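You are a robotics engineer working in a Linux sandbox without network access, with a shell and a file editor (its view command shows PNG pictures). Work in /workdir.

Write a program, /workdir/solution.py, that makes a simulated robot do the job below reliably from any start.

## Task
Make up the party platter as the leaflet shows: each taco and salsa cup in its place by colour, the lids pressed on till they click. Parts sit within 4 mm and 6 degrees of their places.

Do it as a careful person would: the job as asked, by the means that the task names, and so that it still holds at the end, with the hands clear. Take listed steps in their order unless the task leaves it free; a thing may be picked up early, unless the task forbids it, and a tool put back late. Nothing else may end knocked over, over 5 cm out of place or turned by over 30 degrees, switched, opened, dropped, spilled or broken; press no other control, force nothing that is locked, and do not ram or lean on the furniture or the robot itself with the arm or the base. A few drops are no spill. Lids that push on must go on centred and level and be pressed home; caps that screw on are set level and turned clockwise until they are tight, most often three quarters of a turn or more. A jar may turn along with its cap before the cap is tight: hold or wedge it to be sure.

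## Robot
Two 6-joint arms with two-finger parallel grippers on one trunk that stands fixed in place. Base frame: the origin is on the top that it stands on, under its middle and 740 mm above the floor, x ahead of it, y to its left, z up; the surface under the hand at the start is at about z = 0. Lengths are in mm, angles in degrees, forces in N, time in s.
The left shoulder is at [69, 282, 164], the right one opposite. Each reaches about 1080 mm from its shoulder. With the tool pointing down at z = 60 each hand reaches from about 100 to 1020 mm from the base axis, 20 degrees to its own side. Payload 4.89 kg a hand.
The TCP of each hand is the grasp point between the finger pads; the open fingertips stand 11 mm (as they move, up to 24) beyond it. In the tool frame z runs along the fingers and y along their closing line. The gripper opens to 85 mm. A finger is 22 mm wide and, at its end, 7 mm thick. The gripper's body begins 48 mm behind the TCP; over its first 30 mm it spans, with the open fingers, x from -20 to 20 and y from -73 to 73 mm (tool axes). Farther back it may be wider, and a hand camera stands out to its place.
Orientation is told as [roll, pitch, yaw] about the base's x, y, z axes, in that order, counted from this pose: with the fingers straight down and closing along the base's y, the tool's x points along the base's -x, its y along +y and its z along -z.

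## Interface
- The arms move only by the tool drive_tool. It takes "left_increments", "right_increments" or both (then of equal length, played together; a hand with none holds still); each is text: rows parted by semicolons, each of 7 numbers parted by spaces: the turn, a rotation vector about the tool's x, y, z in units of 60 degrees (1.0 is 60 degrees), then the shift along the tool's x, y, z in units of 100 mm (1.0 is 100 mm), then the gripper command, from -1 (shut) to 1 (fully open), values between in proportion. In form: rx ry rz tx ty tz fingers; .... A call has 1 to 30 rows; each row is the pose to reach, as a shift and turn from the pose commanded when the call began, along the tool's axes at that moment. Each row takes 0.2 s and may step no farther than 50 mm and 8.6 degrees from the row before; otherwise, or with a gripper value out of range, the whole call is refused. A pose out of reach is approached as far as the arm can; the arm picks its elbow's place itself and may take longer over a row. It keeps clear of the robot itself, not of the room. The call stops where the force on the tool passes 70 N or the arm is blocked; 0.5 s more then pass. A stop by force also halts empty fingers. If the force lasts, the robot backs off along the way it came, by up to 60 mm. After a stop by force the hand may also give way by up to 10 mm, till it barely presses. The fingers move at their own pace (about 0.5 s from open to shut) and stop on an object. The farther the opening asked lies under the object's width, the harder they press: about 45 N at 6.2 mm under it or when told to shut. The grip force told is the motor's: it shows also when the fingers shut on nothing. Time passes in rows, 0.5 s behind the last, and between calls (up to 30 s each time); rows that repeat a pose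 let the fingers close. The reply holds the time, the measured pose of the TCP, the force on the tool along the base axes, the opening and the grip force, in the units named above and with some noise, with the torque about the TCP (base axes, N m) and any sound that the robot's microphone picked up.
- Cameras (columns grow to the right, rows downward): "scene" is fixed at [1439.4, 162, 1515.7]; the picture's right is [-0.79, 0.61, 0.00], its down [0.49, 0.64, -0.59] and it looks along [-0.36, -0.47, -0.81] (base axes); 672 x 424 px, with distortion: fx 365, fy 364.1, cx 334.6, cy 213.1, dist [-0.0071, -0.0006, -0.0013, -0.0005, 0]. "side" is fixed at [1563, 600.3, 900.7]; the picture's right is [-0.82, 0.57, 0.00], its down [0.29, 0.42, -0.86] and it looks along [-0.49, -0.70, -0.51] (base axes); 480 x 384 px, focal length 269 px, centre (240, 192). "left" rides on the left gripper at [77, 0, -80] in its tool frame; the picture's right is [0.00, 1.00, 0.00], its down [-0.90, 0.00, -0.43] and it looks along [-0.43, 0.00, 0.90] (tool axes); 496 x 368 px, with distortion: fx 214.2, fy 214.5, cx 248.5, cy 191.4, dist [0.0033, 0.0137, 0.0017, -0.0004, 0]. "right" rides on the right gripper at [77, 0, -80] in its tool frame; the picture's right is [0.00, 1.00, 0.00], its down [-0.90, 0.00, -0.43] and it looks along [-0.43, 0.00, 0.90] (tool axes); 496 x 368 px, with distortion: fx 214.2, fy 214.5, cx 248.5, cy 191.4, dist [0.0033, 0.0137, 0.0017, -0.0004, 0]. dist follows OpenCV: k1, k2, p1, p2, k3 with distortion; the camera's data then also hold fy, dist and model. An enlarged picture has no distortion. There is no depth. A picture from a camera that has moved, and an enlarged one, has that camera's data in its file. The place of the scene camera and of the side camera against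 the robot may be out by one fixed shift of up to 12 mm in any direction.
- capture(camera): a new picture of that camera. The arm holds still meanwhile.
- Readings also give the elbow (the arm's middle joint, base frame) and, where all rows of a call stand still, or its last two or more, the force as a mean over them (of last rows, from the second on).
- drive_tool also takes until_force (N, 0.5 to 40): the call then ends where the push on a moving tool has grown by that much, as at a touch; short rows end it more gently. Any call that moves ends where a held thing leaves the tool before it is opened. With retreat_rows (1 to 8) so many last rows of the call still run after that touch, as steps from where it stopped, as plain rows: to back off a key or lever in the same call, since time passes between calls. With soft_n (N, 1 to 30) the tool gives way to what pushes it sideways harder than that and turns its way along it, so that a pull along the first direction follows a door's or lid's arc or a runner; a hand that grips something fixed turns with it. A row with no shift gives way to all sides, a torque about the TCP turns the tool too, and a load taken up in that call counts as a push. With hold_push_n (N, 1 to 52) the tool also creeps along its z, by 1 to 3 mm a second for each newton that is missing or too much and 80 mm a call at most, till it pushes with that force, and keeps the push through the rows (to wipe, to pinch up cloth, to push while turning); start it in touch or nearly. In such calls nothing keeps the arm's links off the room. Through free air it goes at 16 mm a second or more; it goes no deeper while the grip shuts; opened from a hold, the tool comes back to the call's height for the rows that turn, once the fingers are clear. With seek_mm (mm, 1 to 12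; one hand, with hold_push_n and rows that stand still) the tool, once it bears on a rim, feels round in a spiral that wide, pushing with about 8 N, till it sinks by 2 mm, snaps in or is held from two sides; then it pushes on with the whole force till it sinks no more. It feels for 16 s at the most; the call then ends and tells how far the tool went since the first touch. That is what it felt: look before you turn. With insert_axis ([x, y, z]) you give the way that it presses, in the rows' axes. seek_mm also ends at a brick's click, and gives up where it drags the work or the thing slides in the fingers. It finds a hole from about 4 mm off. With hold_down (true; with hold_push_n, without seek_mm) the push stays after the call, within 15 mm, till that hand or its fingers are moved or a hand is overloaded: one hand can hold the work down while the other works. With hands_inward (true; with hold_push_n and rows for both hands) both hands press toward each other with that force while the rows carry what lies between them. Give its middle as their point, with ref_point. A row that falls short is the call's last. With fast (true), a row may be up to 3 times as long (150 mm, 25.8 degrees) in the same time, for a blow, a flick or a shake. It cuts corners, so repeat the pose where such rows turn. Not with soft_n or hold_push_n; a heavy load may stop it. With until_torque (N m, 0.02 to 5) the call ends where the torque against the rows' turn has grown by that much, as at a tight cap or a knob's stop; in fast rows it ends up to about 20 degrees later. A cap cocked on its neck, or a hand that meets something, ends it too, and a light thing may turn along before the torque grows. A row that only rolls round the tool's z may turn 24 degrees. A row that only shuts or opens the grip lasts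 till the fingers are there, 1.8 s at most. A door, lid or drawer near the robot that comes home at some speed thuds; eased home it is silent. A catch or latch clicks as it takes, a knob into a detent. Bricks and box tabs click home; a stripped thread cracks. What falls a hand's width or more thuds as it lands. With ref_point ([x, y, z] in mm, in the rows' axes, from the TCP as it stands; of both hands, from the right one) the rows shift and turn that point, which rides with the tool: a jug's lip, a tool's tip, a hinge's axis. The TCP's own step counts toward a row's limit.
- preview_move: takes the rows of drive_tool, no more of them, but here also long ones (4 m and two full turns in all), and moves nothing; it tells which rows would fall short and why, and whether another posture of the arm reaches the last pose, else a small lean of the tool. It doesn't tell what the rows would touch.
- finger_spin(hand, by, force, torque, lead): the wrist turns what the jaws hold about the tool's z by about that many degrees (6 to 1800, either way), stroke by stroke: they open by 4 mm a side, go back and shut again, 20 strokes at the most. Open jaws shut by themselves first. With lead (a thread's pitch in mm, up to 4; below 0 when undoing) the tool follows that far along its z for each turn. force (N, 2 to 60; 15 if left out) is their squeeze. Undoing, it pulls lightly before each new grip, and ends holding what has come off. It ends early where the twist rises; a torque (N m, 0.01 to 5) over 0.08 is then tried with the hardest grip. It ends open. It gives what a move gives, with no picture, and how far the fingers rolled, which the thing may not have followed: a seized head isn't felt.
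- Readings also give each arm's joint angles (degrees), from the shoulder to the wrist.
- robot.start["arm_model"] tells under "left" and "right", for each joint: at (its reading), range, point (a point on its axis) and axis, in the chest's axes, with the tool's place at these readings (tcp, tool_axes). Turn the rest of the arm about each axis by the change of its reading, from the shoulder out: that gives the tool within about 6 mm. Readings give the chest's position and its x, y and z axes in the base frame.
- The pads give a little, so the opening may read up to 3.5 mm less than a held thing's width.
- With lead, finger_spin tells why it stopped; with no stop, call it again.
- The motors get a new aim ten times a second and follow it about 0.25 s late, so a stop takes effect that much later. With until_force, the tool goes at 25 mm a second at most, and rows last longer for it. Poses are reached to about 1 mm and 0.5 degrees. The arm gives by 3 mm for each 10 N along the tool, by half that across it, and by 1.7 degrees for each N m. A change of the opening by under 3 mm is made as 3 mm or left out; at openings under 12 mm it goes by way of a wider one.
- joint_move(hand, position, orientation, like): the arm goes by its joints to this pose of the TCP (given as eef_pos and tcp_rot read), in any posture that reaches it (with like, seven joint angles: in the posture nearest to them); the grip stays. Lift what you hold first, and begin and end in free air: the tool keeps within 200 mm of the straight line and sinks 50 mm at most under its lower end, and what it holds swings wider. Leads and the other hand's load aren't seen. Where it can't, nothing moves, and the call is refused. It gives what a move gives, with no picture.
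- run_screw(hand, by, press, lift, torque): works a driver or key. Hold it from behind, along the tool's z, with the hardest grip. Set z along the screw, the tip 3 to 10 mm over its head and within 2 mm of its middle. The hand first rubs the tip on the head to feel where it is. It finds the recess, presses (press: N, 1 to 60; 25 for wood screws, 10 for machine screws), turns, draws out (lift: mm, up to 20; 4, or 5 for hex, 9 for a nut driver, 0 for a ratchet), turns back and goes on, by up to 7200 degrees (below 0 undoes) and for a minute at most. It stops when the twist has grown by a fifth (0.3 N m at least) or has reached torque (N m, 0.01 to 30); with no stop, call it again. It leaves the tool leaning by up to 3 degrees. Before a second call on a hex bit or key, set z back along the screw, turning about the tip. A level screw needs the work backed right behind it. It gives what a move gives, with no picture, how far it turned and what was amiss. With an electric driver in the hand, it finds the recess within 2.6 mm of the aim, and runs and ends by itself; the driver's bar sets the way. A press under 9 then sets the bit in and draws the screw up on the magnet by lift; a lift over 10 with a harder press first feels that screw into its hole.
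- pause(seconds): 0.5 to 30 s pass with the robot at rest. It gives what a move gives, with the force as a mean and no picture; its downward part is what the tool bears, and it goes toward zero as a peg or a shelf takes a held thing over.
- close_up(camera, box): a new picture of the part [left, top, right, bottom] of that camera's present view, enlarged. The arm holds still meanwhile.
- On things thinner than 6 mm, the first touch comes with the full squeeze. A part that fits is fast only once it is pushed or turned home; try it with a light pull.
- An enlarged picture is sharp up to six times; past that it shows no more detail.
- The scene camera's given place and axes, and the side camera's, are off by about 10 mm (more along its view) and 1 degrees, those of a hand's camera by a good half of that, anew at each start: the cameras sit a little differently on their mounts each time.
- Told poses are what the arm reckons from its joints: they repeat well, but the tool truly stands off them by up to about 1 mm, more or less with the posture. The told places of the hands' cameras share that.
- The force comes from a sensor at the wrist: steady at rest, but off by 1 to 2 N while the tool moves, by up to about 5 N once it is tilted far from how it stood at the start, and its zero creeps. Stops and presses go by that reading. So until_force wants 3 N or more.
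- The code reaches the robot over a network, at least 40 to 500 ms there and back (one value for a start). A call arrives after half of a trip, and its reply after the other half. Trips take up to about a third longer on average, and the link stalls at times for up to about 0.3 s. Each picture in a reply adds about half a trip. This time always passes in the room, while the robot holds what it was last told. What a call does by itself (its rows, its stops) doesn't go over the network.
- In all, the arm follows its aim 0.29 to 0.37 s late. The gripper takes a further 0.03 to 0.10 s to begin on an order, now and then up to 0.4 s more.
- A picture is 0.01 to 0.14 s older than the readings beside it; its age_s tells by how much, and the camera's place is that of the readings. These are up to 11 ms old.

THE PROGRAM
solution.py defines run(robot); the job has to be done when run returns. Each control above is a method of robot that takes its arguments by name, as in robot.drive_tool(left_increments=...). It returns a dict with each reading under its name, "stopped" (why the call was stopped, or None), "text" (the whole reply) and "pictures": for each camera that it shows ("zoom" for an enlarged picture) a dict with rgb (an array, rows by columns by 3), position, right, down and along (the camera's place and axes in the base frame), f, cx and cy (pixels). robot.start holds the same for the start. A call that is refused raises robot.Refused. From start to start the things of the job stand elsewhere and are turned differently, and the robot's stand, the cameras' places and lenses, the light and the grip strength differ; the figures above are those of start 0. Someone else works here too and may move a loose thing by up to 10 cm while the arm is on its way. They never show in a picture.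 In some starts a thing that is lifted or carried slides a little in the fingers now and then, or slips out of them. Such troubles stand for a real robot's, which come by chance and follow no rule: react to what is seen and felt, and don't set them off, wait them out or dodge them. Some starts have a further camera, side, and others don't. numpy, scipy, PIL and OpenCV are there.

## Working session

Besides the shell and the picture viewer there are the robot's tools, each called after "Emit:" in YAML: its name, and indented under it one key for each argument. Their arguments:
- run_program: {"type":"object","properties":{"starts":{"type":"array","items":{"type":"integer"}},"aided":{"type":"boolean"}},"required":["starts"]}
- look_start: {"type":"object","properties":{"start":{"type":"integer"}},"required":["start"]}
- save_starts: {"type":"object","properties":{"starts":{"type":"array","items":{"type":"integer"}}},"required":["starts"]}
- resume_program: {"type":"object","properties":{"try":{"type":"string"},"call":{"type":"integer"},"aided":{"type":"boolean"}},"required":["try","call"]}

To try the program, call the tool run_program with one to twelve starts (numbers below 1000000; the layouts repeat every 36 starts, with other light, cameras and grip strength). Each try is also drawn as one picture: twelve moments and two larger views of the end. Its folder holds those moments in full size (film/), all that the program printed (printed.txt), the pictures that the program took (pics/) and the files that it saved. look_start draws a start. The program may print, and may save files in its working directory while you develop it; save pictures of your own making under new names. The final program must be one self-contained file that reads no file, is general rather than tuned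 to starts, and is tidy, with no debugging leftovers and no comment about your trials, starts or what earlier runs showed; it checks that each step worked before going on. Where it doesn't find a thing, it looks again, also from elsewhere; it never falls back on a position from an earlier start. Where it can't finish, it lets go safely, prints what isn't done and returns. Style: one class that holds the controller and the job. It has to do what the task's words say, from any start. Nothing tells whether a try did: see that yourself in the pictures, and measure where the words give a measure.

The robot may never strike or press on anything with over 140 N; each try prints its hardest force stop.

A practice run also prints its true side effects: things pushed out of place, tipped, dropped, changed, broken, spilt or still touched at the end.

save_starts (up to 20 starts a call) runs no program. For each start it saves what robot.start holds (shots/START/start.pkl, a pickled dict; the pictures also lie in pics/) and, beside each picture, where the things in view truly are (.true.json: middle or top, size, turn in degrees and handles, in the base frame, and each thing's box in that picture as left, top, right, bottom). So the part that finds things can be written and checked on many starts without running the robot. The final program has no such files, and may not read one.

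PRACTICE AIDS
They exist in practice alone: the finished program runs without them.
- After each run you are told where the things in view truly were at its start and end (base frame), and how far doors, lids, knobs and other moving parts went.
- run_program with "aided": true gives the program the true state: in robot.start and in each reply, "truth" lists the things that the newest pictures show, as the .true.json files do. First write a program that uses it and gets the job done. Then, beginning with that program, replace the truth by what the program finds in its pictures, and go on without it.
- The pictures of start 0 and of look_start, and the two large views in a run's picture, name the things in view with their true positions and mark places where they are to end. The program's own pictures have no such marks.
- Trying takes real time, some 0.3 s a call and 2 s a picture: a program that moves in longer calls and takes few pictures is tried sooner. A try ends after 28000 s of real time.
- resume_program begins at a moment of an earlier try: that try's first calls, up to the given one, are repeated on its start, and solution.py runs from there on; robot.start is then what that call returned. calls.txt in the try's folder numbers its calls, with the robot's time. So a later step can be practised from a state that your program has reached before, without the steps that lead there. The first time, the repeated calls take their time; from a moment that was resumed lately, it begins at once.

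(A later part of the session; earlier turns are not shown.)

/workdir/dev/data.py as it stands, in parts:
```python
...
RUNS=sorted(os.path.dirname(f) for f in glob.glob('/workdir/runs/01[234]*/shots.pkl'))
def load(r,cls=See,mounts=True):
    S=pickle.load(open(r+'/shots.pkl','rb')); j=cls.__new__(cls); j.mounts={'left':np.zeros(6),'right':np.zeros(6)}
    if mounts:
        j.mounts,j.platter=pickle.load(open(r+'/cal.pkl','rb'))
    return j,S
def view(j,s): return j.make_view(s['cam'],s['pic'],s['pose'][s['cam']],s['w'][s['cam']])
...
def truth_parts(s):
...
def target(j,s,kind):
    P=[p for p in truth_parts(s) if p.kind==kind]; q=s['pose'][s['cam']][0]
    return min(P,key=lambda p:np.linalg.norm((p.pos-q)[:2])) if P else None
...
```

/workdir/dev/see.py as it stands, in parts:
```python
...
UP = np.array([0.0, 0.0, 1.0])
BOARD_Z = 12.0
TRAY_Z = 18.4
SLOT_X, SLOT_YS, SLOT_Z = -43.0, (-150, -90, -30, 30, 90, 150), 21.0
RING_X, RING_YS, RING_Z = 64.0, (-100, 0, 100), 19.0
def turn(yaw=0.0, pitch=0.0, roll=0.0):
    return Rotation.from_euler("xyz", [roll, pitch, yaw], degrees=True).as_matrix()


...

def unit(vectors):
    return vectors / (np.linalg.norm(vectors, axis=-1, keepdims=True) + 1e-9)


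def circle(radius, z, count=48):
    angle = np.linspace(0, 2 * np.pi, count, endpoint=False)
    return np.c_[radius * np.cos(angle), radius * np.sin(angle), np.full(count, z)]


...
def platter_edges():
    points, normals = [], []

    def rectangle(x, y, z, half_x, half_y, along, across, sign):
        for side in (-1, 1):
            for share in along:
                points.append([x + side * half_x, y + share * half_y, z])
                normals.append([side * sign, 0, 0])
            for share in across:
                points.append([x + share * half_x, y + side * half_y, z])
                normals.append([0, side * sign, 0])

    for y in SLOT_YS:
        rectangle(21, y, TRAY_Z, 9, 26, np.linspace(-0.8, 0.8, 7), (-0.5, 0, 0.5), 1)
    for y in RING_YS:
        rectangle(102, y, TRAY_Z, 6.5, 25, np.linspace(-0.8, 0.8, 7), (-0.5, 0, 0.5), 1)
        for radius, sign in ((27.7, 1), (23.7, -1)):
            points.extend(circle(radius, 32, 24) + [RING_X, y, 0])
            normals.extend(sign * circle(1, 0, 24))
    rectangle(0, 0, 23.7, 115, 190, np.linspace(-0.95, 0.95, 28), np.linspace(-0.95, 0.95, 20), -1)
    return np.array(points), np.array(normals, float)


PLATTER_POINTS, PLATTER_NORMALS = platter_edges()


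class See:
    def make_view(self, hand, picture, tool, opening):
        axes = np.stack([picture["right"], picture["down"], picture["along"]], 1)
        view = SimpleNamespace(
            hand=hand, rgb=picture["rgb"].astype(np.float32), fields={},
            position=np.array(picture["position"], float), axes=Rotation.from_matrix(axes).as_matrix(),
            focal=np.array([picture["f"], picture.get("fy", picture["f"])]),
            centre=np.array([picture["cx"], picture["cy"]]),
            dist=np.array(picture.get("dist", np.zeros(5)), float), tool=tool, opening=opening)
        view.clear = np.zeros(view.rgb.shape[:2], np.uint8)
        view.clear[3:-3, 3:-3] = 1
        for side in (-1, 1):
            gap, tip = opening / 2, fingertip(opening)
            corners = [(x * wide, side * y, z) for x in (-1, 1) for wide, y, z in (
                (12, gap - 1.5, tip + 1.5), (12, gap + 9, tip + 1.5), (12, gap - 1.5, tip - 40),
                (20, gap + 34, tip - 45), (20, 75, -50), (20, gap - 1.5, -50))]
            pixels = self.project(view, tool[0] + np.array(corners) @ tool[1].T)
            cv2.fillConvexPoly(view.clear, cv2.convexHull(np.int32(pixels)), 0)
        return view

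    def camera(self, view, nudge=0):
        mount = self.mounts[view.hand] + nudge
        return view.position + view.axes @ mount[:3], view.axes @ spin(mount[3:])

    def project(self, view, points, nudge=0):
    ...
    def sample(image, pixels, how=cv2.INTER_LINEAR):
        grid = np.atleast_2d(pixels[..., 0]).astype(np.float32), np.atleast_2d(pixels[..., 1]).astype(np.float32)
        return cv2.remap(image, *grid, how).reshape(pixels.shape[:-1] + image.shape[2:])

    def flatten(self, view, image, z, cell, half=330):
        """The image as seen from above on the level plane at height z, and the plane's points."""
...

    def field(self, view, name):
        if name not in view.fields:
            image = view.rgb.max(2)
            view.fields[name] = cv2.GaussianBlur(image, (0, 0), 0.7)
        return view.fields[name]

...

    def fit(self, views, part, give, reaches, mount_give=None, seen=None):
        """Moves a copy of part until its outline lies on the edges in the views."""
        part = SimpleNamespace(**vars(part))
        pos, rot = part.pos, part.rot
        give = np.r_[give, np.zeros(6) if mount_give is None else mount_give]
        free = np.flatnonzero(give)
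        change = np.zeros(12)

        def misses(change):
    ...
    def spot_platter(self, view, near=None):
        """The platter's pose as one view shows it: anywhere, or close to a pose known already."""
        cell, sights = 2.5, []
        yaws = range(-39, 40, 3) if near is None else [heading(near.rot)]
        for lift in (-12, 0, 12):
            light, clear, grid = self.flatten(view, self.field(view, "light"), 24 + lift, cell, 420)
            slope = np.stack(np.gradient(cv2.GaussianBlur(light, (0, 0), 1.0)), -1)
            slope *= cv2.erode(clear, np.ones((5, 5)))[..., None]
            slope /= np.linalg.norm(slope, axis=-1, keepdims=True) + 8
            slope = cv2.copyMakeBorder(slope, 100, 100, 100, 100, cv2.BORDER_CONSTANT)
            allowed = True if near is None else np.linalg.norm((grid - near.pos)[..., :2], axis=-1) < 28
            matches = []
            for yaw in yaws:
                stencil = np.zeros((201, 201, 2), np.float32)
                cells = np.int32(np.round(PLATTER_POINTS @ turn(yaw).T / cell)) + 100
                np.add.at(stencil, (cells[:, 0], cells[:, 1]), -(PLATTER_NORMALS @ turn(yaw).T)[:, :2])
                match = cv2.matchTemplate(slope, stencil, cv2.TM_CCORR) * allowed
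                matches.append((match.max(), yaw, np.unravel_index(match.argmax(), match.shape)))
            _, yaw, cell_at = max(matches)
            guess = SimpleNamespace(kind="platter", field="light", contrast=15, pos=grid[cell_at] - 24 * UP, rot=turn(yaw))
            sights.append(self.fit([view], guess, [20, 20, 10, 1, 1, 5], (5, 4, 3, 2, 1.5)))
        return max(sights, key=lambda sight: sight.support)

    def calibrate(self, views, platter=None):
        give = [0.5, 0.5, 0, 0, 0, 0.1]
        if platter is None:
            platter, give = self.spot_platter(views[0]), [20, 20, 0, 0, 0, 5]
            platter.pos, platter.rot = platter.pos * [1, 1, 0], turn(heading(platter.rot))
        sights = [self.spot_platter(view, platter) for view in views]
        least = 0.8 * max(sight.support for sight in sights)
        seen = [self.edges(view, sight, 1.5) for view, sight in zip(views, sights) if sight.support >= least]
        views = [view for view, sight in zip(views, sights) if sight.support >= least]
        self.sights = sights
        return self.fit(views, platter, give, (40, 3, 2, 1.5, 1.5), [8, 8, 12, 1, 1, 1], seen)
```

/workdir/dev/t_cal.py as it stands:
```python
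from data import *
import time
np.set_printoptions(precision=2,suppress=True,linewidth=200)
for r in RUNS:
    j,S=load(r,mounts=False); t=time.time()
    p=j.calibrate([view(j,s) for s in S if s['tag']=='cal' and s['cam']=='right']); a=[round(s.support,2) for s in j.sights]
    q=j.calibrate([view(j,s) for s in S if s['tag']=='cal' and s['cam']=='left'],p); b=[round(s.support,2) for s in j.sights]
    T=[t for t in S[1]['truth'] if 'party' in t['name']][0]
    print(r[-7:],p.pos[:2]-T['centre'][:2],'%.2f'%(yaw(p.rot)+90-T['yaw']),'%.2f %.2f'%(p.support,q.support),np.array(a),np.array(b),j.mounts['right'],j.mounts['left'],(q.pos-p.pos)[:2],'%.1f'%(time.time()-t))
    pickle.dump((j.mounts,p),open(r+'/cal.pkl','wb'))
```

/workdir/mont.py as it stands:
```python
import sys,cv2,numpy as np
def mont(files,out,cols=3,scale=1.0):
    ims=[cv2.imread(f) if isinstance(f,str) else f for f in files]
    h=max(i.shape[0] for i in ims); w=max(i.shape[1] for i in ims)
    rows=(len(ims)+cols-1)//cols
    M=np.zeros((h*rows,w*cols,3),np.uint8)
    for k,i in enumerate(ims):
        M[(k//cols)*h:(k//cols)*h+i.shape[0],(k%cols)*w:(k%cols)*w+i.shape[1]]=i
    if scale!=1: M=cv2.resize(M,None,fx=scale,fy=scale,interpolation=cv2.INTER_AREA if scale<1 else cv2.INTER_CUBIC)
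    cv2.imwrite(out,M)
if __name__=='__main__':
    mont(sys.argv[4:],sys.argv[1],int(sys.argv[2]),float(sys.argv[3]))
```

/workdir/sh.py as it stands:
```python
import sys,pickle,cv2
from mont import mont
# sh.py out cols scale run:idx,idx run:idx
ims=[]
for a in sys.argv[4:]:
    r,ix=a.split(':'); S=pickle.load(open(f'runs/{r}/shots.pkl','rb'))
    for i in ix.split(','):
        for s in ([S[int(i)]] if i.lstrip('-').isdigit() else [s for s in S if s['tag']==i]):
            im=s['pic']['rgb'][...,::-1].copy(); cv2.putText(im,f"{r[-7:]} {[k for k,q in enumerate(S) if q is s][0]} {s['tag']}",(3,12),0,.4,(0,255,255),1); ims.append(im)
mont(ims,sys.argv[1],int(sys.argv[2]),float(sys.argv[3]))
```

View /workdir/v/a.png

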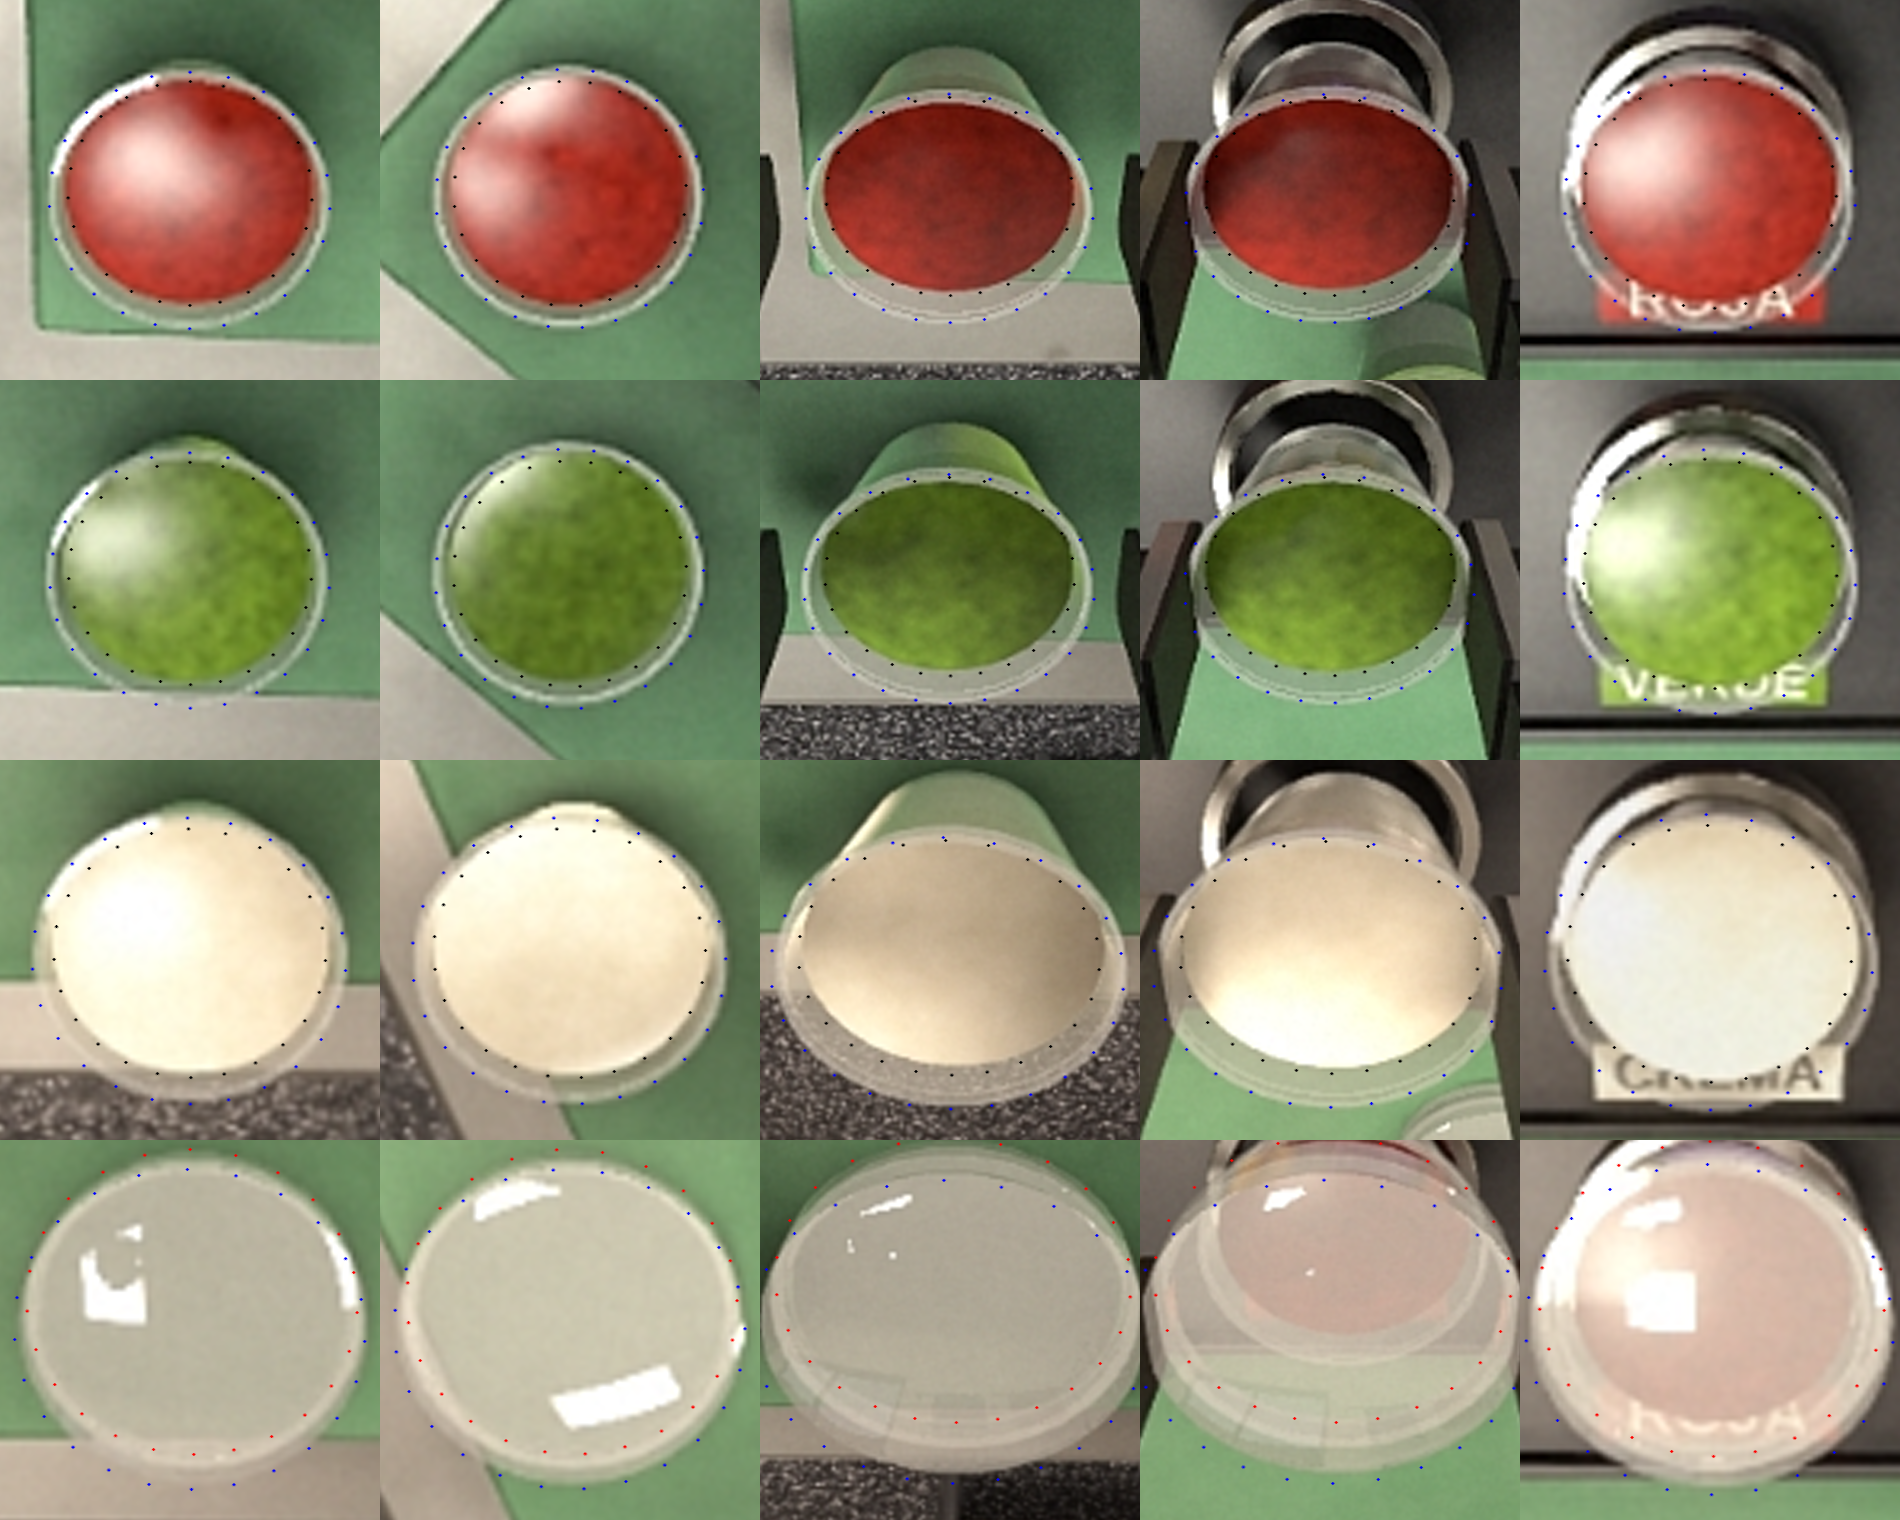

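```bash
cd /workdir/dev && python3 - <<'E'
s=open('see.py').read()
i=s.index('    def field(self'); k=s.index('    def fit(self')
s=s[:i]+'''    def tone(self, view, name):
        """A grey image in which the named kind of surface is bright."""
        if name not in view.tones:
            view.tones[name] = cv2.GaussianBlur(view.log.max(2) if name == "light" else view.log @ np.float32(TONES[name]), (0, 0), 0.7)
        return view.tones[name]

    def outlines(self, view, part):
        """For each contour of a part: its points, where they show, their normals there, and the tone that is bright inside."""
        if part.kind == "platter":
            place, normals = part.pos + PLATTER_POINTS @ part.rot.T, PLATTER_NORMALS @ part.rot.T
            keep = (((self.camera(view)[0] - place) * normals).sum(1) > 0) | (PLATTER_POINTS[:, 2] != RIM_Z)
            pixels = self.project(view, place)
            along = self.project(view, place + np.cross(UP, normals)) - pixels
            across = unit(along[:, ::-1] * [1, -1])
            across *= np.sign(((self.project(view, place + normals) - pixels) * across).sum(1))[:, None]
            yield PLATTER_POINTS[keep], pixels[keep], across[keep], "light"
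            return
        for shape, tone in SHAPES[part.kind]:
            pixels = self.project(view, part.pos + shape @ part.rot.T)
            hull = cv2.convexHull(np.float32(pixels), returnPoints=False)[:, 0]
            hull = np.r_[hull, hull[0]]
            length = np.r_[0, np.cumsum(np.linalg.norm(np.diff(pixels[hull], axis=0), axis=1))]
            marks = np.linspace(0, length[-1], 120 if part.kind == "taco" else 64, endpoint=False)
            points = np.stack([np.interp(marks, length, shape[hull, axis]) for axis in range(3)], 1)
            pixels = self.project(view, part.pos + points @ part.rot.T)
            along = np.roll(pixels, -1, 0) - np.roll(pixels, 1, 0)
            yield points, pixels, unit(along[:, ::-1] * [1, -1]), tone or part.colour

    def edges(self, view, part, reach):
        """Model points in view, the edge found beside each one, its normal, its strength and its distance."""
        found = []
        for points, pixels, normals, tone in self.outlines(view, part):
            steps = np.arange(-reach - 0.75, reach + 0.76, 0.25)
            values = self.sample(self.tone(view, tone), pixels[:, None] + steps[:, None] * normals[:, None], cv2.INTER_CUBIC)
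            drop, steps = values[:, :-4] - values[:, 4:], steps[3:-3]
            if tone == "clear":
                drop = np.maximum(drop, -0.5 * drop)
            before, middle, after = drop[:, :-2], drop[:, 1:-1], drop[:, 2:]
            peak = (middle > before) & (middle >= after) & (middle > 0)
            strength = peak * np.abs(middle) / (np.abs(middle) + CONTRAST[tone])
            best = (strength * np.exp(-0.5 * (steps / reach) ** 2)).argmax(1)
            pick = np.arange(len(best)), best
            bend = np.minimum(before[pick] + after[pick] - 2 * middle[pick], -1e-6)
            offset = steps[best] + np.clip((before[pick] - after[pick]) / bend, -1, 1) / 8
            keep = self.sample(view.clear, pixels, cv2.INTER_NEAREST) > 0
            found.append([item[keep] for item in (points, pixels + offset[:, None] * normals, normals, strength[pick], offset)])
        return [np.concatenate(items) for items in zip(*found)]

'''+s[k:]
s=s.replace('rgb=picture["rgb"].astype(np.float32), fields={},','rgb=picture["rgb"].astype(np.float32), log=np.log(picture["rgb"].astype(np.float32) + 10), tones={},')
s=s.replace('self.field(view, "light")','self.tone(view, "light")').replace('keepdims=True) + 8','keepdims=True) + 0.06').replace(' field="light", contrast=15,','')
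s=s.replace('rectangle(0, 0, 23.7,','rectangle(0, 0, RIM_Z,').replace('TRAY_Z = 18.4','TRAY_Z, RIM_Z = 18.4, 23.7')
s=s.replace('''PLATTER_POINTS, PLATTER_NORMALS = platter_edges()
''','''def taco_rim():
    angle = np.radians(np.linspace(6, 174, 43))
    z = (65 * np.sin(angle) - 9) * 0.98 + 2
    half_width = 9.5 + 10.5 * np.clip((z - 9) / 48, 0, 1)
    return np.concatenate([np.c_[65 * np.cos(angle), side * half_width, z] for side in (-1, 1)])


PLATTER_POINTS, PLATTER_NORMALS = platter_edges()
SHAPES = {"taco": [(taco_rim(), None)],
          "cup": [(circle(23.5, 27.5), None), (circle(26, 33), "rim")],
          "lid": [(np.r_[circle(29, 1), circle(28, 10)], "clear")]}
TONES = {"yellow": (0.5, 0, -0.5), "purple": (0.5, -1, 0.5), "red": (1, -1, 0), "green": (0, 1, -1),
         "white": (0.4, 0.2, 0.4), "rim": (0.3, 0, 0.7), "clear": (0.5, 0, 0.5)}
CONTRAST = {"light": 0.1, "yellow": 0.04, "purple": 0.025, "red": 0.06, "green": 0.06, "white": 0.04, "rim": 0.04, "clear": 0.015}
''')
open('see.py','w').write(s)
E
python3 t_cal.py | cut -c1-60
cat > t3.py <<'E'
from data import *
import see
np.set_printoptions(precision=2,suppress=True,linewidth=200)
J=[(load(r)) for r in RUNS[::2]]
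V={k:[] for k in('cup','lid')}
for j,S in J:
    for i,s in enumerate(S):
        for k in V:
            if s['tag']=='hover_'+k and S[i+2]['tag']=='pre_'+k:
                p=target(j,s,k); q=target(j,S[i+2],k)
                if p and q and p.tilt==0 and np.linalg.norm(p.pos-q.pos)<1 and p.pos[2]>10: V[k].append((j,[view(j,t) for t in S[i:i+3]],p))
print({k:len(v) for k,v in V.items()})
def score(k):
    out=[]
    for j,vs,p in V[k][::2]:
        p.pos[2]=12
        f=j.fit(vs,p,[3,3,0,0,0,0],(2,1.5)); out.append(f.support)
    return np.mean(out)
from scipy.optimize import minimize
def f(x): see.SHAPES['lid']=[(np.r_[circle(x[0],x[1]),circle(x[2],x[3])],'clear')]; return -score('lid')
r=minimize(f,[29,1,28,10],method='Nelder-Mead',options=dict(maxfev=70,initial_simplex=np.array([29,1,28,10])+np.r_[np.zeros((1,4)),-np.eye(4)*.8])); print(r.x,r.fun)
def f(x): see.SHAPES['cup']=[(circle(x[0],x[1]),None),(circle(x[2],x[3]),'rim')]; return -score('cup')
r=minimize(f,[23.5,27.5,26,33],method='Nelder-Mead',options=dict(maxfev=70,initial_simplex=np.array([23.5,27.5,26,33])+np.r_[np.zeros((1,4)),-np.eye(4)*.6])); print(r.x,r.fun)
E
time python3 t3.py
```

```text
_start2 [ 0.24 -0.62] -0.11 0.75 0.65 [0.68 0.71 0.82 0.77 0
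_start6 [ 0.62 -1.27] -0.20 0.75 0.73 [0.64 0.74 0.82 0.72 0
_start0 [-0.23  0.06] -0.15 0.58 0.79 [0.52 0.51 0.66 0.55 0
start10 [0.23 0.2 ] 0.08 0.82 0.77 [0.74 0.83 0.9  0.81 0.85
start12 [ 0.11 -0.07] -0.14 0.72 0.71 [0.65 0.69 0.8  0.69 0
start17 [-0.13 -0.13] 0.09 0.67 0.70 [0.57 0.61 0.73 0.64 0.
start18 [-0.42 -0.14] 0.45 0.82 0.75 [0.67 0.82 0.86 0.81 0.
_start4 [-0.81  0.72] 0.37 0.73 0.69 [0.65 0.7  0.8  0.71 0.
start37 [-0.5   0.28] -0.14 0.73 0.61 [0.61 0.72 0.77 0.71 0
start39 [ 0.28 -0.07] 0.37 0.60 0.68 [0.5  0.53 0.65 0.6  0.
start41 [0.24 0.8 ] -0.31 0.69 0.72 [0.61 0.63 0.75 0.67 0.7
start43 [1.23 0.55] 0.35 0.69 0.65 [0.55 0.6  0.76 0.64 0.67
start45 [ 0.36 -0.74] -0.03 0.77 0.60 [0.64 0.73 0.83 0.71 0
start47 [ 0.17 -0.67] 0.32 0.51 0.65 [0.5  0.51 0.59 0.55 0.
start49 [0.14 0.27] 0.40 0.59 0.74 [0.52 0.55 0.65 0.57 0.62
start51 [0.08 0.31] -0.01 0.77 0.80 [0.72 0.79 0.83 0.73 0.8
start55 [-0.27  0.03] -0.27 0.72 0.71 [0.64 0.68 0.8  0.74 0
start56 [ 0.12 -0.06] 0.12 0.83 0.78 [0.66 0.78 0.87 0.82 0.
{'cup': 27, 'lid': 42}
[27.88  1.38 28.86  9.92] -0.801313216472275
[23.3  26.97 26.6  32.05] -0.730767326111831
real	0m16.450s
user	0m15.514s
sys	0m1.105s
```

```bash
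cd /workdir/dev && python3 - <<'E'
s=open('see.py').read()
s=s.replace('''            view.tones[name] = cv2.GaussianBlur(view.log.max(2) if name == "light" else view.log @ np.float32(TONES[name]), (0, 0), 0.7)
''','''            weights = np.float32(TONES[name])
            image = view.rgb @ weights / 150 if weights.sum() else view.log @ weights
            view.tones[name] = cv2.GaussianBlur(view.rgb.max(2) / 150 if name == "light" else image, (0, 0), 0.7)
''')
s=s.replace('TONES = {','TONES = {"light": (1, 1, 1), ')
open('see.py','w').write(s)
E
python3 t_cal.py | cut -c1-60 | head -5;  python3 t3.py
```

```text
_start2 [ 0.26 -0.66] -0.11 0.83 0.78 [0.78 0.84 0.87 0.85 0
_start6 [ 0.63 -1.28] -0.20 0.81 0.83 [0.76 0.83 0.89 0.83 0
_start0 [-0.08 -0.18] -0.17 0.72 0.83 [0.65 0.73 0.81 0.71 0
start10 [0.25 0.19] 0.08 0.85 0.80 [0.79 0.87 0.92 0.89 0.89
start12 [ 0.11 -0.09] -0.15 0.81 0.78 [0.75 0.84 0.87 0.83 0
{'cup': 27, 'lid': 42}
[27.82  1.68 28.82  9.88] -0.7901891934689258
[23.26 27.32 26.46 32.48] -0.7360500011956832
```

```bash
cd /workdir/dev && python3 - <<'E'
s=open('see.py').read()
s=s.replace('circle(23.5, 27.5), None), (circle(26, 33)','circle(23.3, 27.3), None), (circle(26.4, 32.5)').replace('circle(29, 1), circle(28, 10)','circle(27.8, 1.7), circle(28.8, 9.9)')
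s=s.replace('''log=np.log(picture["rgb"].astype(np.float32) + 10)''','''log=np.log(picture["rgb"].astype(np.float32) + 10) - self.casts[hand]''')
s=s.replace('CONTRAST = {','''HUES = {"red": -12, "yellow": -76, "green": -108, "purple": 57}
COLOURS = {"taco": ("yellow", "purple", "red"), "cup": ("red", "green", "white")}
SWATCH = {"taco": taco_rim() * [0.97, 0.85, 0.97], "cup": np.r_[circle(18, 27.3), circle(11, 27.3, 24)],
          "lid": np.r_[circle(21, 10), circle(12, 10, 24)]}
CONTRAST = {''')
s+='''
    def chroma(self, view, points):
        """The middle tint (red and blue against green) and brightness at some points."""
        pixels = self.project(view, points)
        values = self.sample(view.log, pixels)[self.sample(view.clear, pixels, cv2.INTER_NEAREST) > 0]
        if len(values) < len(points) / 3:
            return None
        return np.median(np.c_[values[:, ::2] - values[:, 1:2], values.max(1)], 0)

    @staticmethod
    def colour_of(tint, names):
        strength, hue = np.hypot(*tint[:2]), np.degrees(np.arctan2(tint[1], tint[0]))
        if "white" in names and strength < 0.25:
            return "white"
        gaps = {name: abs(wrap(hue - HUES[name])) for name in names if name in HUES}
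        name = min(gaps, key=gaps.get)
        return name if gaps[name] < 33 and strength > (0.1 if name == "purple" else 0.25) else None

    def slide(self, views, part, radius):
        """The part shifted sideways to where its outline meets the most edges."""
        steps = np.linspace(-radius, radius, 17)
        shifts = np.array([[x, y, 0] for x in steps for y in steps])
        score = -0.1 * np.linalg.norm(shifts, axis=1) / radius
        for view in views:
            moves = self.project(view, part.pos + shifts) - self.project(view, part.pos)
            width = max(1.0, 0.7 * np.linalg.norm(moves[1] - moves[0]))
            for _, pixels, normals, tone in self.outlines(view, part):
                at, image = pixels + moves[:, None], self.tone(view, tone)
                drop = self.sample(image, at - width * normals) - self.sample(image, at + width * normals)
                drop = np.maximum(drop, -0.5 * drop if tone == "clear" else 0)
                score += (drop / (drop + 3 * CONTRAST[tone]) * self.sample(view.clear, at, cv2.INTER_NEAREST)).mean(1)
        return moved(part, pos=part.pos + shifts[score.argmax()])

    def guesses(self, view):
        """Rough poses of what may be parts in a view."""
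        if view.position[2] < 60:
            return
        cell = 1.5
        log, clear, grid = self.flatten(view, view.log, BOARD_Z + 48, cell)
        red, blue = log[..., 0] - log[..., 1], log[..., 2] - log[..., 1]
        lettuce = np.uint8((red < -0.08) & (blue < -0.42) & (blue < 1.6 * red) & (clear > 0))
        lettuce = cv2.morphologyEx(lettuce, cv2.MORPH_CLOSE, cv2.getStructuringElement(cv2.MORPH_ELLIPSE, (9, 9)))
        count, labels = cv2.connectedComponents(lettuce)
        for label in range(1, count):
            blob = grid[labels == label]
            if len(blob) * cell ** 2 > 300:
                axis = np.linalg.eigh(np.cov(blob[:, :2].T))[1][:, 1]
                along = (blob - blob.mean(0))[:, :2] @ axis
                if 55 < np.ptp(along) < 150:
                    pos = blob.mean(0) + np.r_[axis, 0] * (along.min() + along.max()) / 2 - 47 * UP
                    for colour in COLOURS["taco"]:
                        yield thing("taco", colour, pos, turn(np.degrees(np.arctan2(axis[1], axis[0]))))
        for kind, colour, radius, height in [("lid", None, 29, 6)] + [("cup", name, 24, 28) for name in COLOURS["cup"]]:
            tone = colour or "clear"
            image, clear, grid = self.flatten(view, self.tone(view, tone), BOARD_Z + height, cell)
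            slope = np.stack(np.gradient(cv2.GaussianBlur(image, (0, 0), 0.7)), -1)
            size = np.linalg.norm(slope, axis=-1, keepdims=True) + 1e-9
            weight = size / (size + CONTRAST[tone]) * cv2.erode(clear, np.ones((5, 5)))[..., None]
            offsets = np.stack(np.mgrid[-24:25, -24:25], -1) * cell
            band = np.exp(-0.5 * ((np.linalg.norm(offsets, axis=-1, keepdims=True) - radius) / 2) ** 2)
            field, stencil = slope / size, -unit(offsets)
            if kind == "lid":
                field, stencil = (np.stack([v[..., 0] ** 2 - v[..., 1] ** 2, 2 * v[..., 0] * v[..., 1]], -1) for v in (field, stencil))
            match = cv2.matchTemplate(np.float32(field * weight), np.float32(stencil * band / band.sum()), cv2.TM_CCORR)
            for _ in range(6):
                row, column = np.unravel_index(match.argmax(), match.shape)
                if match[row, column] < 0.12:
                    break
                part = thing(kind, colour, grid[row + 24, column + 24] - height * UP); part.match = match[row, column]
                yield part
                cv2.circle(match, (int(column), int(row)), 20, 0, -1)

    def detect(self, view):
        parts = []
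        for guess in self.guesses(view):
            part = self.fit([view], self.slide([view], guess, 16 if guess.kind == "taco" else 5),
                            [10, 10, 2, 1, 1, 10] if guess.kind == "taco" else [10, 10, 5, 4, 4, 0], (4, 3, 2, 1.5))
            part.tint = self.chroma(view, part.pos + SWATCH[part.kind] @ part.rot.T)
            if part.tint is not None and self.colour_of(part.tint, COLOURS.get(part.kind, COLOURS["cup"])) == (part.colour or "white"):
                parts.append(part)
        return parts
'''
s=s.replace('''def unit(vectors):''','''def wrap(angle):
    return (angle + 180) % 360 - 180


def thing(kind, colour, pos, rot=np.eye(3)):
    return SimpleNamespace(kind=kind, colour=colour, pos=pos, rot=rot, support=0, count=0)


def moved(part, **changes):
    return SimpleNamespace(**{**vars(part), **changes})


def unit(vectors):''')
s=s.replace('''        self.sights = sights
        return self.fit(views, platter, give, (40, 3, 2, 1.5, 1.5), [8, 8, 12, 1, 1, 1], seen)
''','''        self.sights = sights
        platter = self.fit(views, platter, give, (40, 3, 2, 1.5, 1.5), [8, 8, 12, 1, 1, 1], seen)
        steel = np.array([[x, y, 45] for x in range(-80, 0, 10) for y in range(-160, 161, 7)])
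        tints = [self.chroma(view, platter.pos + steel @ platter.rot.T) for view in views]
        red, blue, _ = np.median([tint for tint in tints if tint is not None], 0)
        self.casts[views[0].hand] += np.float32([red, 0, blue])
        return platter
''')
open('see.py','w').write(s)
s=open('data.py').read()
s=s.replace("j.mounts={'left':np.zeros(6),'right':np.zeros(6)}","j.mounts={'left':np.zeros(6),'right':np.zeros(6)}; j.casts={h:np.zeros(3,np.float32) for h in j.mounts}").replace("j.mounts,j.platter=","j.mounts,j.casts,j.platter=")
open('data.py','w').write(s)
s=open('t_cal.py').read().replace("(j.mounts,p)","(j.mounts,j.casts,p)"); open('t_cal.py','w').write(s)
E
python3 t_cal.py | cut -c1-60 | head -3
cat > t4.py <<'E'
from data import *
import time,collections
np.set_printoptions(precision=2,suppress=True,linewidth=200)
R=[]
for r in RUNS:
    j,S=load(r); t=time.time()
    T={}
    sv=[(i,s) for i,s in enumerate(S) if s['tag'] in('cal','survey')]
    for i,s in sv:
        for p in truth_parts(s): T[tuple(np.round(p.centre/8))+(p.kind,)]=p
    for i,s in sv:
        v=view(j,s)
        for d in j.detect(v):
            m=[p for p in T.values() if p.kind==d.kind and p.colour==d.colour and np.linalg.norm((p.pos-d.pos)[:2])<20]
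            d.run=r[-7:]; d.i=i; d.true=m[0] if m else None; d.local=(d.pos-j.platter.pos)@j.platter.rot; d.range=np.linalg.norm(v.position-d.pos)
            R.append(d)
    best={k:max([d.support for d in R if d.run==r[-7:] and d.true is not None and np.linalg.norm(d.true.pos-p.pos)<10] or [0]) for k,p in T.items()}
    print(r[-7:],'%.1f'%(time.time()-t),' '.join('%s%.2f'%(T[k].kind[0],b) for k,b in sorted(best.items(),key=lambda kv:(kv[0][-1],kv[1]))))
pickle.dump(R,open('det.pkl','wb'))
E
python3 t4.py
```

```text
_start2 [ 0.26 -0.66] -0.11 0.83 0.78 [0.78 0.84 0.87 0.85 0
_start6 [ 0.63 -1.28] -0.20 0.81 0.83 [0.76 0.83 0.89 0.83 0
_start0 [-0.08 -0.18] -0.17 0.72 0.83 [0.65 0.73 0.81 0.71 0
_start2 5.2 c0.76 c0.86 c0.91 l0.90 l0.93 l0.97 t0.00 t0.64 t0.73 t0.74 t0.77 t0.81
_start6 5.2 c0.68 c0.69 c0.84 l0.89 l0.93 l0.97 t0.54 t0.57 t0.65 t0.69 t0.72 t0.73
_start0 5.0 c0.66 c0.72 c0.86 l0.93 l0.96 l0.98 t0.52 t0.62 t0.66 t0.80 t0.81 t0.86
start10 5.4 c0.66 c0.72 c0.80 l0.74 l0.90 l0.98 t0.74 t0.80 t0.82 t0.85 t0.88 t0.89
start12 4.9 c0.70 c0.76 c0.86 l0.87 l0.91 l0.99 t0.00 t0.54 t0.73 t0.78 t0.85 t0.86
start17 5.2 c0.68 c0.76 c0.84 l0.86 l0.88 l0.98 t0.00 t0.57 t0.65 t0.77 t0.79 t0.84
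start18 5.0 c0.77 c0.77 c0.87 l0.95 l0.96 l0.99 t0.58 t0.73 t0.78 t0.79 t0.83 t0.89
_start4 4.7 c0.71 c0.76 c0.86 l0.93 l0.95 l0.95 t0.00 t0.52 t0.70 t0.79 t0.82 t0.83
start37 4.9 c0.79 c0.86 c0.95 l0.92 l0.95 l0.97 t0.57 t0.61 t0.68 t0.73 t0.75 t0.87
start39 5.0 c0.66 c0.86 c0.89 l0.88 l0.95 l0.96 t0.00 t0.62 t0.71 t0.79 t0.82 t0.89
start41 5.2 c0.71 c0.81 c0.87 l0.87 l0.92 l0.95 t0.00 t0.76 t0.78 t0.81 t0.81 t0.86
start43 5.2 c0.67 c0.85 c0.87 l0.75 l0.96 l0.97 t0.51 t0.63 t0.71 t0.75 t0.81 t0.85
start45 5.5 c0.68 c0.81 c0.86 l0.86 l0.93 l0.96 t0.54 t0.70 t0.80 t0.81 t0.86 t0.87
start47 5.4 c0.67 c0.72 c0.85 l0.89 l0.93 l0.96 t0.00 t0.45 t0.67 t0.76 t0.83 t0.83
start49 5.4 c0.60 c0.64 c0.86 l0.88 l0.93 l0.97 t0.00 t0.56 t0.72 t0.76 t0.79 t0.86
start51 5.4 c0.81 c0.84 c0.86 l0.69 l0.95 l0.96 t0.00 t0.70 t0.74 t0.83 t0.83 t0.86
start55 5.4 c0.73 c0.76 c0.86 l0.71 l0.96 l0.97 t0.54 t0.68 t0.71 t0.75 t0.78 t0.88
start56 5.4 c0.76 c0.83 c0.93 l0.87 l0.94 l0.97 t0.69 t0.73 t0.80 t0.84 t0.87 t0.88
```

```bash
cd /workdir/dev && cat > t5.py <<'E'
from data import *
np.set_printoptions(precision=2,suppress=True,linewidth=200)
R=pickle.load(open('det.pkl','rb'))
for k,c in [('taco',c) for c in COLOURS['taco']]+[('cup',c) for c in COLOURS['cup']]+[('lid',None)]:
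    D=[d for d in R if d.kind==k and d.colour==c]
    TP=[d for d in D if d.true]; FP=[d for d in D if not d.true]
    e=np.array([np.linalg.norm((d.pos-d.true.pos)[:2]) for d in TP]); sp=np.array([d.support for d in TP])
    print(k,c,len(TP),'support',np.percentile(sp,[2,10,50]),'err(s>.5)',np.percentile(e[sp>.5],[50,90,100]),'FP',len(FP),[sum(d.support>t for d in FP) for t in(.3,.4,.5,.6,.7)])
    ring=lambda d:abs(d.local[0]-64)<15 and min(abs(d.local[1]-np.array(RING_YS)))<15
    for d in sorted([d for d in FP if not ring(d)],key=lambda d:-d.support)[:9]: print('    ',d.run,d.i,'%.2f'%d.support,d.count,np.round(d.local),d.tint,'%.2f'%getattr(d,'match',0))
E
python3 t5.py; cd ..; python3 sh.py v/a.png 3 1.2 014_start47:7,8,10 014_start51:7,8,10
```

```text
taco yellow 64 support [0.41 0.5  0.64] err(s>.5) [1.86 3.71 8.49] FP 30 [np.int64(24), np.int64(14), np.int64(5), np.int64(2), np.int64(0)]
     _start0 13 0.69 67 [-51. 306.  13.] [ 0.41 -0.47  4.76] 0.00
     start37 13 0.60 77 [-52. 305.  13.] [ 0.24 -0.46  4.98] 0.00
     start49 13 0.53 78 [-47. 308.  12.] [ 0.12 -0.53  5.  ] 0.00
     start12 8 0.51 75 [ -84. -285.   13.] [ 0.2  -0.45  4.75] 0.00
     _start2 15 0.51 120 [ 39. 296.  13.] [ 0.09 -0.27  4.9 ] 0.00
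     start47 13 0.47 70 [-45. 309.  13.] [ 0.12 -0.46  4.98] 0.00
     _start4 13 0.47 72 [-46. 308.  12.] [ 0.15 -0.49  5.04] 0.00
     _start6 6 0.44 86 [ -83. -284.   13.] [ 0.04 -0.25  4.86] 0.00
     start37 6 0.43 86 [ -83. -284.   13.] [ 0.09 -0.29  4.85] 0.00
taco purple 88 support [0.53 0.57 0.65] err(s>.5) [ 1.22  9.68 12.68] FP 2 [np.int64(2), np.int64(1), np.int64(0), np.int64(0), np.int64(0)]
     _start2 4 0.50 113 [ 36. 283.  12.] [0.1  0.08 4.41] 0.00
     start12 2 0.33 120 [ -17. -251.   13.] [0.08 0.06 4.56] 0.00
taco red 144 support [0.4  0.53 0.68] err(s>.5) [ 1.53 10.18 15.74] FP 17 [np.int64(13), np.int64(6), np.int64(0), np.int64(0), np.int64(0)]
     start56 4 0.50 101 [-21. 272.  13.] [ 0.48 -0.22  4.67] 0.00
     start41 4 0.49 102 [-21. 277.  13.] [ 0.38 -0.22  4.8 ] 0.00
     start18 4 0.46 120 [-21. 274.  13.] [ 0.47 -0.22  4.57] 0.00
     _start0 4 0.44 106 [-22. 276.  13.] [ 0.31 -0.15  4.85] 0.00
     start37 9 0.43 95 [-81. 272.  13.] [ 0.22 -0.2   4.51] 0.00
     _start6 5 0.42 107 [-18. 270.  13.] [ 0.37 -0.27  4.5 ] 0.00
     start37 4 0.40 120 [-21. 274.  13.] [ 0.56 -0.18  4.74] 0.00
     _start0 9 0.38 91 [-82. 280.  13.] [ 0.42 -0.2   4.88] 0.00
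     _start6 9 0.36 87 [-81. 273.  13.] [ 0.24 -0.2   4.45] 0.00
cup red 45 support [0.32 0.56 0.73] err(s>.5) [2.12 3.88 5.81] FP 270 [np.int64(111), np.int64(7), np.int64(0), np.int64(0), np.int64(0)]
     _start0 13 0.43 101 [-85. 335.  12.] [ 0.9  -0.32  4.49] 0.28
     start18 13 0.43 106 [-17. 280.  13.] [ 0.52 -0.06  4.29] 0.26
     _start6 13 0.42 85 [-31. 328.  11.] [ 0.72 -0.28  4.4 ] 0.24
     _start4 13 0.42 103 [-87. 338.  12.] [ 0.9  -0.35  4.72] 0.29
     start17 13 0.42 93 [-78. 340.  13.] [ 0.8  -0.31  4.79] 0.26
     start17 15 0.41 128 [-57. 273.  10.] [ 0.27 -0.03  4.91] 0.29
     start41 13 0.41 99 [-81. 338.  12.] [ 0.85 -0.34  4.99] 0.28
     start47 13 0.40 128 [-30. 340.  11.] [ 0.62 -0.21  4.52] 0.28
     start56 13 0.40 95 [-81. 339.  12.] [ 0.84 -0.35  4.6 ] 0.26
cup green 96 support [0.49 0.56 0.66] err(s>.5) [1.46 3.69 9.7 ] FP 517 [np.int64(301), np.int64(36), np.int64(0), np.int64(0), np.int64(0)]
     start43 5 0.48 70 [-45. 280.  12.] [-0.04 -0.6   5.15] 0.19
     start18 5 0.48 96 [-161. -272.   13.] [ 0.15 -1.01  4.46] 0.22
     start18 4 0.47 128 [ 20. 288.  13.] [ 0.01 -0.35  4.73] 0.21
     start47 5 0.47 76 [-44. 279.  12.] [ 0.03 -0.63  4.99] 0.21
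     start41 13 0.46 93 [-68. 326.  12.] [ 0.08 -0.52  5.28] 0.21
     start17 13 0.45 88 [-67. 327.  11.] [ 0.11 -0.5   5.16] 0.18
     start17 5 0.45 87 [-44. 281.  11.] [ 0.09 -0.56  4.91] 0.20
     _start0 5 0.45 92 [-44. 279.  12.] [ 0.03 -0.56  5.18] 0.22
     _start4 5 0.44 78 [-43. 280.  11.] [ 0.05 -0.6   4.87] 0.18
cup white 76 support [0.52 0.65 0.79] err(s>.5) [1.32 2.25 4.43] FP 1312 [np.int64(946), np.int64(369), np.int64(226), np.int64(83), np.int64(4)]
     start37 15 0.72 73 [141. 372.  10.] [-0.07 -0.    5.27] 0.28
     start49 10 0.72 98 [113. 362.  13.] [-0.08 -0.    5.24] 0.34
     start37 10 0.71 90 [137. 351.  13.] [-0.07  0.    5.29] 0.31
     start18 9 0.70 128 [148. 227.  13.] [-0.08  0.02  5.03] 0.38
     start47 10 0.70 104 [113. 346.  14.] [-0.08  0.03  5.27] 0.36
     _start6 4 0.69 84 [154. 113.   8.] [-0.07  0.01  5.16] 0.31
     start18 10 0.69 107 [109. 357.  13.] [-0.08  0.02  5.13] 0.32
     _start4 9 0.69 103 [148. 226.  13.] [-0.07  0.01  5.13] 0.34
     _start0 15 0.69 103 [108. 345.  13.] [-0.06  0.04  5.34] 0.36
lid None 365 support [0.68 0.77 0.88] err(s>.5) [ 0.9   1.99 11.4 ] FP 1031 [np.int64(1031), np.int64(1029), np.int64(931), np.int64(711), np.int64(633)]
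     start56 5 0.98 41 [169. -65.  14.] [-0.13 -0.2   5.36] 0.44
     _start2 6 0.97 64 [ 66. 116.  11.] [-0.01  0.05  4.49] 0.76
     start55 6 0.96 64 [ 66. 116.  11.] [-0.01  0.05  4.41] 0.76
     start43 2 0.96 64 [ 127. -279.   11.] [-0.07  0.07  5.65] 0.79
     _start4 6 0.96 64 [ 66. 116.  11.] [0.   0.04 4.57] 0.78
     start12 8 0.96 64 [ 168. -245.    9.] [-0.08  0.09  5.56] 0.82
     _start6 6 0.96 64 [ 66. 115.  11.] [-0.02  0.04  4.61] 0.76
     _start2 8 0.95 64 [ 168. -243.    8.] [-0.06  0.04  5.53] 0.82
     start41 9 0.95 34 [ 212. -252.   12.] [-0.07  0.14  5.69] 0.36
```

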